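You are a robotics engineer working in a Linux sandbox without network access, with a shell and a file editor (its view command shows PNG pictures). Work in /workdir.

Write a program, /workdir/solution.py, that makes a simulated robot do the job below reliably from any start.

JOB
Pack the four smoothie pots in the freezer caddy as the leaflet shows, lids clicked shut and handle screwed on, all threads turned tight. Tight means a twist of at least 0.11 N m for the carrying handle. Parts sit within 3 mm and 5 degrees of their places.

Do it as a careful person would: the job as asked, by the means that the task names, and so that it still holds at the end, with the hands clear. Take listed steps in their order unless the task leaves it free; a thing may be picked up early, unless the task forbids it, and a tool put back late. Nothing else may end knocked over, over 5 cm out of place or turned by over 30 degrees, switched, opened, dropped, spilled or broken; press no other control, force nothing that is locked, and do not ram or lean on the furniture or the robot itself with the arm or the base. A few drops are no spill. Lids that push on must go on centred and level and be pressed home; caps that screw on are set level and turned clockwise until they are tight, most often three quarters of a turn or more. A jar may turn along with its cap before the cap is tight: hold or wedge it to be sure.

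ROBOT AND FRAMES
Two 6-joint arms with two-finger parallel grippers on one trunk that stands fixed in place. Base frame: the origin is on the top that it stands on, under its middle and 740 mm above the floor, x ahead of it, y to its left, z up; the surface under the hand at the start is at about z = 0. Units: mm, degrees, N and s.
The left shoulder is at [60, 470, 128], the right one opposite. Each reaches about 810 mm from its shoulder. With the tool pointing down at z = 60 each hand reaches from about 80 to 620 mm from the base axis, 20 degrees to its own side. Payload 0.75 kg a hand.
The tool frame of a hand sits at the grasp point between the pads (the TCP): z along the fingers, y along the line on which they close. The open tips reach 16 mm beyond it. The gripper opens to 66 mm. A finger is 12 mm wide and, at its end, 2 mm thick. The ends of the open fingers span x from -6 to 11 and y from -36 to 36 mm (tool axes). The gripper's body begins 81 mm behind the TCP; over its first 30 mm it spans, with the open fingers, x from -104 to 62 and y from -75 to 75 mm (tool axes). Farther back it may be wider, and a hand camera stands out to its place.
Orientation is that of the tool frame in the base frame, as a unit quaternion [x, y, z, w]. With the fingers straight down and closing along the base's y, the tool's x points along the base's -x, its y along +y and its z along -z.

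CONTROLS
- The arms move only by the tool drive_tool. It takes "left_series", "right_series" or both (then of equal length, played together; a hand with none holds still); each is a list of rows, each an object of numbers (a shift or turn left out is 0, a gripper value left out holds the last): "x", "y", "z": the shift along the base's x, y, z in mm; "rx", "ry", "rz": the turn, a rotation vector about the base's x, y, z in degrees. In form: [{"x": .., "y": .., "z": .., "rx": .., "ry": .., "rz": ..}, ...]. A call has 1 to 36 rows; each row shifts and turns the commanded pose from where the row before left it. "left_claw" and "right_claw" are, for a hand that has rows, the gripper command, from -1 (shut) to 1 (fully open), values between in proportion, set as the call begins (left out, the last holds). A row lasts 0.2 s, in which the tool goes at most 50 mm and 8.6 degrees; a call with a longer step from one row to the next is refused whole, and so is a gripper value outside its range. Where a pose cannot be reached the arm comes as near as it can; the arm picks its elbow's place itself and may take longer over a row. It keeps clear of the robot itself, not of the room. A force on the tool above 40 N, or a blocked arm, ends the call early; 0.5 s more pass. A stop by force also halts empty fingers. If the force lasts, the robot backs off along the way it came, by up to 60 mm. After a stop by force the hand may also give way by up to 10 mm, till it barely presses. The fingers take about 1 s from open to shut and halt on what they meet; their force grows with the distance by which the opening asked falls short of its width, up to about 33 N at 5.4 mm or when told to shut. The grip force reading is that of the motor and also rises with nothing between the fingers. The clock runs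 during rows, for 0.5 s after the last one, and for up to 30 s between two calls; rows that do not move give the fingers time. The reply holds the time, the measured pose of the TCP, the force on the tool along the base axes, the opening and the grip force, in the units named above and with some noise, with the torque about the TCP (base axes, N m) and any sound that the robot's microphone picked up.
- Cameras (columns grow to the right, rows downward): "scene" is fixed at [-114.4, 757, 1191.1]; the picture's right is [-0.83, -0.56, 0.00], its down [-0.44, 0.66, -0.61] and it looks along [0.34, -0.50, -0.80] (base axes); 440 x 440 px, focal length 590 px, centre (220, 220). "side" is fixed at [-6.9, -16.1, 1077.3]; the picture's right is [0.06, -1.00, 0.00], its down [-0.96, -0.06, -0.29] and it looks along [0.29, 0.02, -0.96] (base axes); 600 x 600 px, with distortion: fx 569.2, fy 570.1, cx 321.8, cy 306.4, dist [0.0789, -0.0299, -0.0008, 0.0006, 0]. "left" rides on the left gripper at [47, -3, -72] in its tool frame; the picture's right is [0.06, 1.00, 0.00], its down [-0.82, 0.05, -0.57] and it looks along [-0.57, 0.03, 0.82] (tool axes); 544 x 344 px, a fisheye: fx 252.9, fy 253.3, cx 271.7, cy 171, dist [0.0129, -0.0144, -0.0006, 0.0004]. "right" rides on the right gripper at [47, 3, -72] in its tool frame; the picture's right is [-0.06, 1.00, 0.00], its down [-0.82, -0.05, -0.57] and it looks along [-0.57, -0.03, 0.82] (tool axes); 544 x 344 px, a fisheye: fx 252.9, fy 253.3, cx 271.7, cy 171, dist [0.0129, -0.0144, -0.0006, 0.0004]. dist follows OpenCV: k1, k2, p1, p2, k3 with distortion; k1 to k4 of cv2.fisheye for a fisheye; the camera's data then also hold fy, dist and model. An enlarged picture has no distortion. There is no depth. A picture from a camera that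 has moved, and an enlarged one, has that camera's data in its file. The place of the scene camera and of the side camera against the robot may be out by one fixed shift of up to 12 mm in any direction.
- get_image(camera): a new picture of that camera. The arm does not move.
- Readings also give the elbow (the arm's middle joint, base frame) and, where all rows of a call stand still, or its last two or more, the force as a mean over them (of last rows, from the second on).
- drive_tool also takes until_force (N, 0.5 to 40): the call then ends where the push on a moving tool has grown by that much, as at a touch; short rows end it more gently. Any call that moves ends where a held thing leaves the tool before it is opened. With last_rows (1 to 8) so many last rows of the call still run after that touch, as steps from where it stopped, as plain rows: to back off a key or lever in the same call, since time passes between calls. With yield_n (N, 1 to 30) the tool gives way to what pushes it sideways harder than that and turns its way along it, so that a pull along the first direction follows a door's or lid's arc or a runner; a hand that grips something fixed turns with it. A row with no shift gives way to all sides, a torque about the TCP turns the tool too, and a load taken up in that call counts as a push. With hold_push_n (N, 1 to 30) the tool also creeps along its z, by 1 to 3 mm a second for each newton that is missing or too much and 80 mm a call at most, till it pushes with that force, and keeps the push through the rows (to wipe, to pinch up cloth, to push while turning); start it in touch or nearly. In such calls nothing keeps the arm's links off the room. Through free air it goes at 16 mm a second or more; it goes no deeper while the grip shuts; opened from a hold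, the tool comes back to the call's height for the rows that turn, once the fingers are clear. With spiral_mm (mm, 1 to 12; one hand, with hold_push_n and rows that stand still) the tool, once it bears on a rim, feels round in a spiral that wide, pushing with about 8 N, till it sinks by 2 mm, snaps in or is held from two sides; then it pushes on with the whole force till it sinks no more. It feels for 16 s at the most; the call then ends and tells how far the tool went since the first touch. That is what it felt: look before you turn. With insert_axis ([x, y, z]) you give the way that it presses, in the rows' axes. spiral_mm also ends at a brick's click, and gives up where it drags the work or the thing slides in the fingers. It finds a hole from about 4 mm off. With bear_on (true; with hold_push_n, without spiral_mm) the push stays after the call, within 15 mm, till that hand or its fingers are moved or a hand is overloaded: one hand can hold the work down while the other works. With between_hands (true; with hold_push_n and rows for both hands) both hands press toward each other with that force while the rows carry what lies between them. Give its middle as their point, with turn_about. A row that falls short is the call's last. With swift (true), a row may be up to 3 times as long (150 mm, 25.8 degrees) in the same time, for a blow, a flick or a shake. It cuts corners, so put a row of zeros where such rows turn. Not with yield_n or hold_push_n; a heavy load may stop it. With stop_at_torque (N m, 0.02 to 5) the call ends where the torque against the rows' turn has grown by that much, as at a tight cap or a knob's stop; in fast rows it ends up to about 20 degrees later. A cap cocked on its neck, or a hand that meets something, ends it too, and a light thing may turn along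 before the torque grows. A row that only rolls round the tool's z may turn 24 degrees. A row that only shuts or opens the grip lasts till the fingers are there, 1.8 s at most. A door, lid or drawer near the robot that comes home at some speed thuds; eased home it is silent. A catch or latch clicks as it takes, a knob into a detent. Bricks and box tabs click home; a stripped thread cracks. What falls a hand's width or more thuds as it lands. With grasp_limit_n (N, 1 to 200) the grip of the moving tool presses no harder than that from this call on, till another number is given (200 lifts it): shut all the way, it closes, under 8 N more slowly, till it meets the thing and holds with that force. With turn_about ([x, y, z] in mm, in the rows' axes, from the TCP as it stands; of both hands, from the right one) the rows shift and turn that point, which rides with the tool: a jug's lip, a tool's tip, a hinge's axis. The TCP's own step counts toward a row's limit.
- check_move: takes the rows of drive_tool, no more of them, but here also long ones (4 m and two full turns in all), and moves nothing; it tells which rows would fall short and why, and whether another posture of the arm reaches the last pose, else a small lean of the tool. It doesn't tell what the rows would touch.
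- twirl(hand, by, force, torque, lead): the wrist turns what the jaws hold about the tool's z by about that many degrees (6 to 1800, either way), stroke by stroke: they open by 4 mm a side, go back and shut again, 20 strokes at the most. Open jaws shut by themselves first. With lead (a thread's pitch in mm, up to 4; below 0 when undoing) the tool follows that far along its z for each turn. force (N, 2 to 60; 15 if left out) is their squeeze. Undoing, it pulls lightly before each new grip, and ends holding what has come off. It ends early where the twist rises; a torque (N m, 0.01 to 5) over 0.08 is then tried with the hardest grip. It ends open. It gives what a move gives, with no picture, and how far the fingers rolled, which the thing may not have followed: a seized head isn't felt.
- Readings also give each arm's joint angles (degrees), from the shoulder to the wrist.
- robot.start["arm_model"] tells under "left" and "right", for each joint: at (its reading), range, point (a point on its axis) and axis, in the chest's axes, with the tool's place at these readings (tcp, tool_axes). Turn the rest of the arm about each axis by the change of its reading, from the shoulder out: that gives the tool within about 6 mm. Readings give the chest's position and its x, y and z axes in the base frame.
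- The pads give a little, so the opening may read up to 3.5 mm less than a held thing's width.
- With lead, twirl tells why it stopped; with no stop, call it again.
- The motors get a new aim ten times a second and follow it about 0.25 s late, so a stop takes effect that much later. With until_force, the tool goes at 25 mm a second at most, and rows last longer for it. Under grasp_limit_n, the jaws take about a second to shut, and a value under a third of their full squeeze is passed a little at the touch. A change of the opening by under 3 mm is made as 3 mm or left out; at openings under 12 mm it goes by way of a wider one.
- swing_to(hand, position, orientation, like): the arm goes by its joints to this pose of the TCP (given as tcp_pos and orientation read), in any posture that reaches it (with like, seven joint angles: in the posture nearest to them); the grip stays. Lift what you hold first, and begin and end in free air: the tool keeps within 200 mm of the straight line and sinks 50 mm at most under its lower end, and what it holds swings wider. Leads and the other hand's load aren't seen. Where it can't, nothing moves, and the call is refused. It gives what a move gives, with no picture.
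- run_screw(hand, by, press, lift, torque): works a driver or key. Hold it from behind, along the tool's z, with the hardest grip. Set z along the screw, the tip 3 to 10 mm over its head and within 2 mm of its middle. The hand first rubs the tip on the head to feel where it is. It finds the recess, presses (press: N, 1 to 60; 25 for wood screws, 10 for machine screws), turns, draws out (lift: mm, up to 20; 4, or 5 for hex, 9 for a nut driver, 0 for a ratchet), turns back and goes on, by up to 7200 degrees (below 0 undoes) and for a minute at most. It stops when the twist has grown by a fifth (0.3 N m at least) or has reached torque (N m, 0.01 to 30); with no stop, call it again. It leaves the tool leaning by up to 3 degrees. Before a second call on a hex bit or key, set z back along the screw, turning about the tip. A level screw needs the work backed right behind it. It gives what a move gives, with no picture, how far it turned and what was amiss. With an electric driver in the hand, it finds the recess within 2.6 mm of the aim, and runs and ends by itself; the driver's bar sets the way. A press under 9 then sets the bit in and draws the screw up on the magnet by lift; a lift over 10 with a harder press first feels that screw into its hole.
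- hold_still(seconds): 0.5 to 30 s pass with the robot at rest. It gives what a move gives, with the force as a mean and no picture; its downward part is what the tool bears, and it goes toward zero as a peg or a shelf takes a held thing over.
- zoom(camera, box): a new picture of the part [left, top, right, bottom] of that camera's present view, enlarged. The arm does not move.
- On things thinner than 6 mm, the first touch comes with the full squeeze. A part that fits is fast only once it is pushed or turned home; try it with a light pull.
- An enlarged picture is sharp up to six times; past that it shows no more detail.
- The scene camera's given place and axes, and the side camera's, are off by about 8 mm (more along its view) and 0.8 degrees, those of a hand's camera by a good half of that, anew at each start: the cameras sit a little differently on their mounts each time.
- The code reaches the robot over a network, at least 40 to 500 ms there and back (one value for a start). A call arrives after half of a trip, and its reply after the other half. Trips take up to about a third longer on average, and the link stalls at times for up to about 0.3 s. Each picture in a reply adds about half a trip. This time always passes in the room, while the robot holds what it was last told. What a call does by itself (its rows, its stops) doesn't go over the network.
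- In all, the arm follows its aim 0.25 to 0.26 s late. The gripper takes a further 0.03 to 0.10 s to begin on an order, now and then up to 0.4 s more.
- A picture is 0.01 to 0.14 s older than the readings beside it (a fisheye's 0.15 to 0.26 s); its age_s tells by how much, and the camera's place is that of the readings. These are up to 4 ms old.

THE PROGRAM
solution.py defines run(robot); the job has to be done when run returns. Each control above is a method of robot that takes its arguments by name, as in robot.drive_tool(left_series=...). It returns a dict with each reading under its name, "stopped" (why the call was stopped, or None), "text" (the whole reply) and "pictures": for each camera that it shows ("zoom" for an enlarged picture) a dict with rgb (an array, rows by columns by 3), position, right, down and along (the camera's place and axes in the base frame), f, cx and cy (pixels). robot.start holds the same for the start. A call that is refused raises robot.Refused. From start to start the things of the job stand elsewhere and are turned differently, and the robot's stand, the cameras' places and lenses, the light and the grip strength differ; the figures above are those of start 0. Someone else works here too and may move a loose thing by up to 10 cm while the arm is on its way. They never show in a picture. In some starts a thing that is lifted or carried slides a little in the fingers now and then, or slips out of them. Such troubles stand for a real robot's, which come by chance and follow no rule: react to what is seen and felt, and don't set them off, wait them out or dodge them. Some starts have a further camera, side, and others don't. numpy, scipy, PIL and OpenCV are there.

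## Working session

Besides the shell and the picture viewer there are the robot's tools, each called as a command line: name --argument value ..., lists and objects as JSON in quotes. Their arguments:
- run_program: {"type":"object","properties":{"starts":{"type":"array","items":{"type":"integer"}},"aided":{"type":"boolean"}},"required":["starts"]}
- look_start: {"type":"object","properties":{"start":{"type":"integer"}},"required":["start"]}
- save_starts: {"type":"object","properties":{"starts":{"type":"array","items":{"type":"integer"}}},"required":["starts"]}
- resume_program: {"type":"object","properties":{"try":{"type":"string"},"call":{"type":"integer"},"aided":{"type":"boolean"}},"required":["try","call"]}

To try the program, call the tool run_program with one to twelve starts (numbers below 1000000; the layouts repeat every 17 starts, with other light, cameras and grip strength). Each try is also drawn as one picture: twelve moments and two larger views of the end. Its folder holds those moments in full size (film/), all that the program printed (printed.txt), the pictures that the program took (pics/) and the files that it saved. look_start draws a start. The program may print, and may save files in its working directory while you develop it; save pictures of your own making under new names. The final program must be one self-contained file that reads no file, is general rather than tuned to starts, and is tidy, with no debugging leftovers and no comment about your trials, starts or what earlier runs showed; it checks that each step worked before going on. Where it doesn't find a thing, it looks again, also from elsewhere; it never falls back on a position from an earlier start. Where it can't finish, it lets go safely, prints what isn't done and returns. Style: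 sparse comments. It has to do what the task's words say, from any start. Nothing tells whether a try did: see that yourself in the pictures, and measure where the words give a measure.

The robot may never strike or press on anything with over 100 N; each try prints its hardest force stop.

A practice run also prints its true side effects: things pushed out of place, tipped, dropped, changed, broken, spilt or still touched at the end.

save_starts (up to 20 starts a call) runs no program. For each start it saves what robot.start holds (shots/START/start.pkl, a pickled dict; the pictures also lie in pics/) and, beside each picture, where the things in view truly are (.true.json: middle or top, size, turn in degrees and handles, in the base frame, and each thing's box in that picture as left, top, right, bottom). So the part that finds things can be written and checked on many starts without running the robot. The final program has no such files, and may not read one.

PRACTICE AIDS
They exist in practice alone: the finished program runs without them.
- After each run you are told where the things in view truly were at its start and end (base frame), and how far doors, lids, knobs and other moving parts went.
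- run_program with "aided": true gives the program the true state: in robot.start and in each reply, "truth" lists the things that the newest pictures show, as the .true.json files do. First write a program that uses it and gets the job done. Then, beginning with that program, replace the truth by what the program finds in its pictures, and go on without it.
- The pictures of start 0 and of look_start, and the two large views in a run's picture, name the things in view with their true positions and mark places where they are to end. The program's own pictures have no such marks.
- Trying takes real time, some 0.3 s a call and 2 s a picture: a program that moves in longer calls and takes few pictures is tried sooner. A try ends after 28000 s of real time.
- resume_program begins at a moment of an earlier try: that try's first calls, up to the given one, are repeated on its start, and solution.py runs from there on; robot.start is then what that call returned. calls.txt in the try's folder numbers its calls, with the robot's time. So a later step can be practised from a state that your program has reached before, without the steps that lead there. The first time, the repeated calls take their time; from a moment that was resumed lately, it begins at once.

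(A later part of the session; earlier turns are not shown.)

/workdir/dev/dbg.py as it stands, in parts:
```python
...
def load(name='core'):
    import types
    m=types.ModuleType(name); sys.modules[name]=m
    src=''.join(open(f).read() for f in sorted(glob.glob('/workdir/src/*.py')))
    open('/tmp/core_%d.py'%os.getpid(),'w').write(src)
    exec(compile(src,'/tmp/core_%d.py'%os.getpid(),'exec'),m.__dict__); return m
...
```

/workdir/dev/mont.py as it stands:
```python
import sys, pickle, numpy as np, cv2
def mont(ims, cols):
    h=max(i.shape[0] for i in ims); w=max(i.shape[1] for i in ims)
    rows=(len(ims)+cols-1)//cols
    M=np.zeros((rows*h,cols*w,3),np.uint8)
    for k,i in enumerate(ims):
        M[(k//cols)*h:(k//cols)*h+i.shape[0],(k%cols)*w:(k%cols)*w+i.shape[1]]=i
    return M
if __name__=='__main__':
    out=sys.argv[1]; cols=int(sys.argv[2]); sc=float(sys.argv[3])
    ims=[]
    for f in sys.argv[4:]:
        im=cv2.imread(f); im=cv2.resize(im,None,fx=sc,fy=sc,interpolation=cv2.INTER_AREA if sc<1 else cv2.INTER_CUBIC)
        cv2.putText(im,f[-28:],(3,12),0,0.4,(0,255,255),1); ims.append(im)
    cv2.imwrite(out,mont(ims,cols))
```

View /workdir/dev/m1.png

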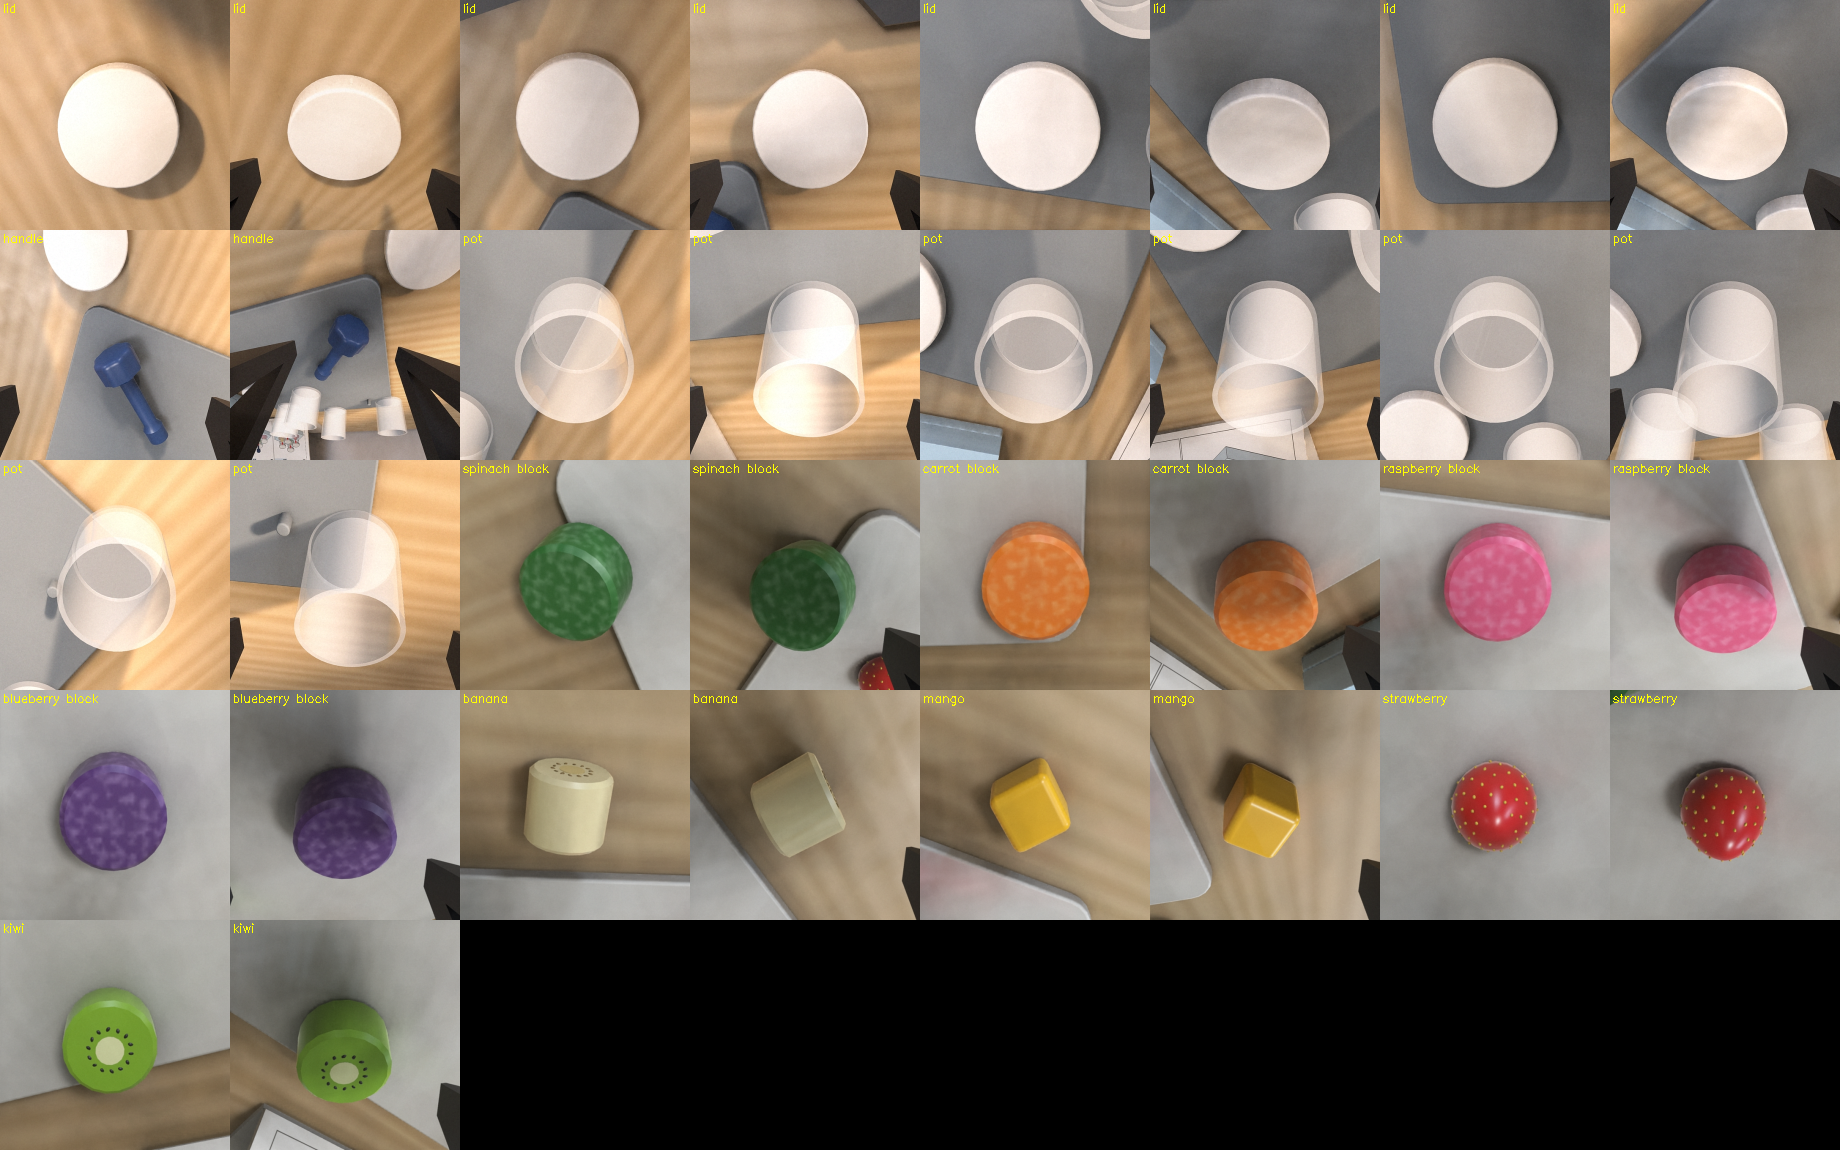

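run_program --starts '[15,16,6,19]' --aided true

```text
start 15: the program ran to its end; ended at 369 s after 162 calls; force stops 0; side effects: none; picture: runs/011_start15/film.png
truly, at the start (base frame, mm): freezer caddy middle [296.0, 1.0, 24.0], turned -88.0 degrees; freezer pot middle [449.0, 276.0, 36.0], turned -130.0 degrees; frozen spinach block middle [300.0, -240.0, 19.0], turned -90.0 degrees; banana chunk middle [201.0, -345.0, 20.0], turned 28.0 degrees; freezer pot middle [378.0, 167.0, 39.0], turned -151.0 degrees; frozen carrot block middle [403.0, -153.0, 19.0], turned 44.0 degrees; mango cube middle [165.0, -169.0, 15.0], turned -149.0 degrees; freezer pot middle [329.0, 280.0, 39.0], turned -117.0 degrees; frozen raspberry block middle [172.0, -222.0, 17.0], turned 40.0 degrees; hulled strawberry middle [399.0, -262.0, 22.0], turned -16.0 degrees; freezer pot middle [300.0, 180.0, 39.0], turned -90.0 degrees; frozen blueberry block middle [364.0, -366.0, 17.0], turned -172.0 degrees; kiwi chunk middle [282.0, -177.0, 17.0], turned 109.0 degrees; pot lid middle [221.0, 408.0, 14.0], turned 125.0 degrees; pot lid middle [1.0, 325.0, 6.0], turned 124.0 degrees; pot lid middle [103.0, 253.0, 6.0], turned -165.0 degrees
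truly, at the end (base frame, mm): freezer caddy middle [296.0, 1.0, 24.0], turned -88.0 degrees; freezer pot middle [449.0, 276.0, 36.0], turned -130.0 degrees; frozen spinach block middle [300.0, -240.0, 19.0], turned -90.0 degrees; banana chunk middle [201.0, -345.0, 20.0], turned 28.0 degrees; freezer pot middle [378.0, 167.0, 39.0], turned -151.0 degrees; frozen carrot block middle [403.0, -153.0, 19.0], turned 44.0 degrees; mango cube middle [165.0, -169.0, 15.0], turned -149.0 degrees; freezer pot middle [329.0, 280.0, 39.0], turned -117.0 degrees; frozen raspberry block middle [172.0, -222.0, 17.0], turned 40.0 degrees; hulled strawberry middle [399.0, -262.0, 22.0], turned -16.0 degrees; freezer pot middle [300.0, 180.0, 39.0], turned -90.0 degrees; frozen blueberry block middle [364.0, -366.0, 17.0], turned -172.0 degrees; kiwi chunk middle [282.0, -177.0, 17.0], turned 109.0 degrees; pot lid middle [221.0, 408.0, 14.0], turned 125.0 degrees; pot lid middle [1.0, 325.0, 6.0], turned 124.0 degrees; pot lid middle [103.0, 253.0, 6.0], turned -165.0 degrees

start 16: the program ran to its end; ended at 279 s after 162 calls; force stops 0; side effects: none; picture: runs/011_start16/film.png
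truly, at the start (base frame, mm): freezer caddy middle [344.0, 53.0, 24.0], turned -86.0 degrees; freezer pot middle [498.0, 315.0, 37.0], turned -167.0 degrees; frozen spinach block middle [253.0, -253.0, 19.0], turned -21.0 degrees; banana chunk middle [300.0, -322.0, 16.0], turned -108.0 degrees; freezer pot middle [440.0, 230.0, 39.0], turned -90.0 degrees; frozen carrot block middle [365.0, -111.0, 19.0], turned -165.0 degrees; mango cube middle [275.0, -115.0, 19.0], turned -90.0 degrees; freezer pot middle [350.0, 320.0, 39.0], turned -90.0 degrees; frozen raspberry block middle [376.0, -179.0, 19.0], turned -139.0 degrees; hulled strawberry middle [325.0, -261.0, 22.0], turned 145.0 degrees; freezer pot middle [350.0, 230.0, 39.0], turned -90.0 degrees; frozen blueberry block middle [390.0, -319.0, 17.0], turned -179.0 degrees; kiwi chunk middle [433.0, -186.0, 17.0], turned -179.0 degrees; pot lid middle [361.0, 435.0, 14.0], turned -27.0 degrees; pot lid middle [236.0, 446.0, 13.0], turned 114.0 degrees; pot lid middle [241.0, 319.0, 14.0], turned -78.0 degrees
truly, at the end (base frame, mm): freezer caddy middle [344.0, 53.0, 24.0], turned -86.0 degrees; freezer pot middle [498.0, 315.0, 37.0], turned -167.0 degrees; frozen spinach block middle [253.0, -253.0, 19.0], turned -21.0 degrees; banana chunk middle [300.0, -322.0, 16.0], turned -108.0 degrees; freezer pot middle [440.0, 230.0, 39.0], turned -90.0 degrees; frozen carrot block middle [365.0, -111.0, 19.0], turned -165.0 degrees; mango cube middle [275.0, -115.0, 19.0], turned -90.0 degrees; freezer pot middle [350.0, 320.0, 39.0], turned -90.0 degrees; frozen raspberry block middle [376.0, -179.0, 19.0], turned -139.0 degrees; hulled strawberry middle [325.0, -261.0, 22.0], turned 145.0 degrees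; freezer pot middle [350.0, 230.0, 39.0], turned -90.0 degrees; frozen blueberry block middle [390.0, -319.0, 17.0], turned -179.0 degrees; kiwi chunk middle [433.0, -186.0, 17.0], turned -179.0 degrees; pot lid middle [361.0, 435.0, 14.0], turned -27.0 degrees; pot lid middle [236.0, 446.0, 13.0], turned 114.0 degrees; pot lid middle [241.0, 319.0, 14.0], turned -78.0 degrees

start 6: the program ran to its end; ended at 284 s after 162 calls; force stops 0; side effects: none; picture: runs/011_start6/film.png
truly, at the start (base frame, mm): freezer caddy middle [354.0, -44.0, 24.0], turned -84.0 degrees; freezer pot middle [473.0, 164.0, 39.0], turned -91.0 degrees; frozen spinach block middle [224.0, -384.0, 17.0], turned -98.0 degrees; banana chunk middle [499.0, -345.0, 14.0], turned -91.0 degrees; freezer pot middle [264.0, 215.0, 39.0], turned 143.0 degrees; frozen carrot block middle [404.0, -386.0, 19.0], turned 50.0 degrees; mango cube middle [200.0, -221.0, 11.0], turned -136.0 degrees; freezer pot middle [350.0, 220.0, 39.0], turned -90.0 degrees; frozen raspberry block middle [274.0, -264.0, 19.0], turned -44.0 degrees; hulled strawberry middle [297.0, -354.0, 22.0], turned -23.0 degrees; freezer pot middle [374.0, 116.0, 39.0], turned 51.0 degrees; frozen blueberry block middle [477.0, -417.0, 16.0], turned 68.0 degrees; kiwi chunk middle [371.0, -301.0, 17.0], turned 21.0 degrees; pot lid middle [350.0, 310.0, 14.0], turned -90.0 degrees; pot lid middle [253.0, 399.0, 6.0], turned -144.0 degrees; pot lid middle [134.0, 179.0, 6.0], turned 79.0 degrees
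truly, at the end (base frame, mm): freezer caddy middle [354.0, -44.0, 24.0], turned -84.0 degrees; freezer pot middle [473.0, 164.0, 39.0], turned -91.0 degrees; frozen spinach block middle [224.0, -384.0, 17.0], turned -98.0 degrees; banana chunk middle [499.0, -345.0, 14.0], turned -91.0 degrees; freezer pot middle [264.0, 215.0, 39.0], turned 143.0 degrees; frozen carrot block middle [404.0, -386.0, 19.0], turned 50.0 degrees; mango cube middle [200.0, -221.0, 11.0], turned -136.0 degrees; freezer pot middle [350.0, 220.0, 39.0], turned -90.0 degrees; frozen raspberry block middle [274.0, -264.0, 19.0], turned -44.0 degrees; hulled strawberry middle [297.0, -354.0, 22.0], turned -23.0 degrees; freezer pot middle [374.0, 116.0, 39.0], turned 51.0 degrees; frozen blueberry block middle [477.0, -417.0, 16.0], turned 68.0 degrees; kiwi chunk middle [371.0, -301.0, 17.0], turned 21.0 degrees; pot lid middle [350.0, 310.0, 14.0], turned -90.0 degrees; pot lid middle [253.0, 399.0, 6.0], turned -144.0 degrees; pot lid middle [134.0, 179.0, 6.0], turned 79.0 degrees

start 19: the program ran to its end; ended at 295 s after 162 calls; force stops 0; side effects: none; picture: runs/011_start19/film.png
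truly, at the start (base frame, mm): freezer caddy middle [322.0, 50.0, 24.0], turned 5.0 degrees; freezer pot middle [480.0, 345.0, 39.0], turned -22.0 degrees; frozen spinach block middle [426.0, -192.0, 19.0], turned 58.0 degrees; banana chunk middle [327.0, -281.0, 20.0], turned -23.0 degrees; freezer pot middle [275.0, 330.0, 39.0], turned 111.0 degrees; frozen carrot block middle [479.0, -96.0, 17.0], turned -60.0 degrees; mango cube middle [275.0, -115.0, 19.0], turned -90.0 degrees; freezer pot middle [350.0, 320.0, 39.0], turned -90.0 degrees; frozen raspberry block middle [449.0, -258.0, 19.0], turned 100.0 degrees; hulled strawberry middle [374.0, -284.0, 22.0], turned -9.0 degrees; freezer pot middle [350.0, 230.0, 39.0], turned -90.0 degrees; frozen blueberry block middle [241.0, -269.0, 19.0], turned 83.0 degrees; kiwi chunk middle [349.0, -204.0, 17.0], turned -91.0 degrees; pot lid middle [384.0, 403.0, 14.0], turned -109.0 degrees; pot lid middle [231.0, 487.0, 6.0], turned -66.0 degrees; pot lid middle [73.0, 309.0, 6.0], turned -51.0 degrees
truly, at the end (base frame, mm): freezer caddy middle [322.0, 50.0, 24.0], turned 5.0 degrees; freezer pot middle [480.0, 345.0, 39.0], turned -22.0 degrees; frozen spinach block middle [426.0, -192.0, 19.0], turned 58.0 degrees; banana chunk middle [327.0, -281.0, 20.0], turned -23.0 degrees; freezer pot middle [275.0, 330.0, 39.0], turned 111.0 degrees; frozen carrot block middle [479.0, -96.0, 17.0], turned -60.0 degrees; mango cube middle [275.0, -115.0, 19.0], turned -90.0 degrees; freezer pot middle [350.0, 320.0, 39.0], turned -90.0 degrees; frozen raspberry block middle [449.0, -258.0, 19.0], turned 100.0 degrees; hulled strawberry middle [374.0, -284.0, 22.0], turned -9.0 degrees; freezer pot middle [350.0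, 230.0, 39.0], turned -90.0 degrees; frozen blueberry block middle [241.0, -269.0, 19.0], turned 83.0 degrees; kiwi chunk middle [349.0, -204.0, 17.0], turned -91.0 degrees; pot lid middle [384.0, 403.0, 14.0], turned -109.0 degrees; pot lid middle [231.0, 487.0, 6.0], turned -66.0 degrees; pot lid middle [73.0, 309.0, 6.0], turned -51.0 degrees
```

```bash
cd /workdir; for d in runs/011*; do echo $d; grep -E "cal|leaflet|^lid|^handle|banana|no view|done" $d/out.txt | sed 's/array//g'; done; python - <<'E'
import pickle,cv2,sys,numpy as np
sys.path.insert(0,'dev')
from mont import mont
ims=[]
for f,names in(('010_start9',['strawberry','handle']),('010_start13',['strawberry']),('011_start6',['banana','handle']),('011_start15',['handle'])):
    D=pickle.load(open(f'runs/{f}/data.pkl','rb'))
    for name,at,vs in D['close']:
        if name in names:
            for d in vs: ims.append(cv2.resize(d['data']['rgb'][...,::-1],(440,440),interpolation=cv2.INTER_AREA))
cv2.imwrite('dev/m1.png',mont(ims,4))
E
```

```text
runs/011_start15
cal [0.3  0.68 0.75 0.34 0.74 0.62 0.48 0.45 0.63 0.2  1.61 0.45] [298.53   0.54   0.  ] 71.62902426719666
leaflet [472.   8.   0.] 0.7138034729377475
lid [(([103., 252.]), 0.7), (([220., 405.]), 0.7), (([211., 180.]), 0.69), (([  1., 324.]), 0.66), (([439., 276.]), 0.19)]
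handle [(([448., 366.]), 0.58), (([388., 321.]), 0.32)]
banana [(([ 205., -345.]), 0.32), (([412., 615.]), 0.1)]
done 343.9898874759674
runs/011_start16
cal [0.33 0.45 0.5  0.62 1.08 1.01 0.4  1.11 1.54 0.21 1.32 0.73] [347.92  55.73   0.  ] 60.49739599227905
leaflet [512.  44.   0.] 0.7067542615871067
lid [(([358., 438.]), 0.7), (([262., 231.]), 0.69), (([232., 447.]), 0.67), (([241., 321.]), 0.64), (([352., 321.]), 0.24)]
handle [(([445., 447.]), 0.54), (([508., 411.]), 0.26)]
banana [(([ 307., -324.]), 0.3), (([520., 384.]), 0.09)]
done 288.4359881877899
runs/011_start19
cal [0.4  0.67 0.41 0.3  0.46 0.72 0.63 0.23 0.55 0.44 0.3  0.58] [318.33  50.68   0.  ] 62.47097158432007
leaflet [516.  56.   0.] 0.7268467696352784
lid [(([382., 405.]), 0.72), (([229., 486.]), 0.7), (([ 73., 312.]), 0.62), (([178., 240.]), 0.57), (([346., 321.]), 0.15)]
handle [(([619., 513.]), 0.51), (([547., 540.]), 0.22)]
banana [(([ 325., -279.]), 0.29), (([583., 501.]), 0.05)]
done 300.1514415740967
runs/011_start6
cal [0.57 0.76 0.26 0.55 0.79 0.8  0.28 0.69 0.62 0.44 1.42 0.93] [354.96 -49.64   0.  ] 64.22137212753296
leaflet [520. -52.   0.] 0.6932522527147208
lid [(([358., 303.]), 0.68), (([256., 393.]), 0.68), (([136., 177.]), 0.67), (([262., 126.]), 0.64), (([355., 210.]), 0.14)]
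handle [(([403., 345.]), 0.56), (([475., 363.]), 0.29)]
banana [(([ 493., -354.]), 0.38), (([  16., -339.]), 0.05)]
done 291.5451741218567
```

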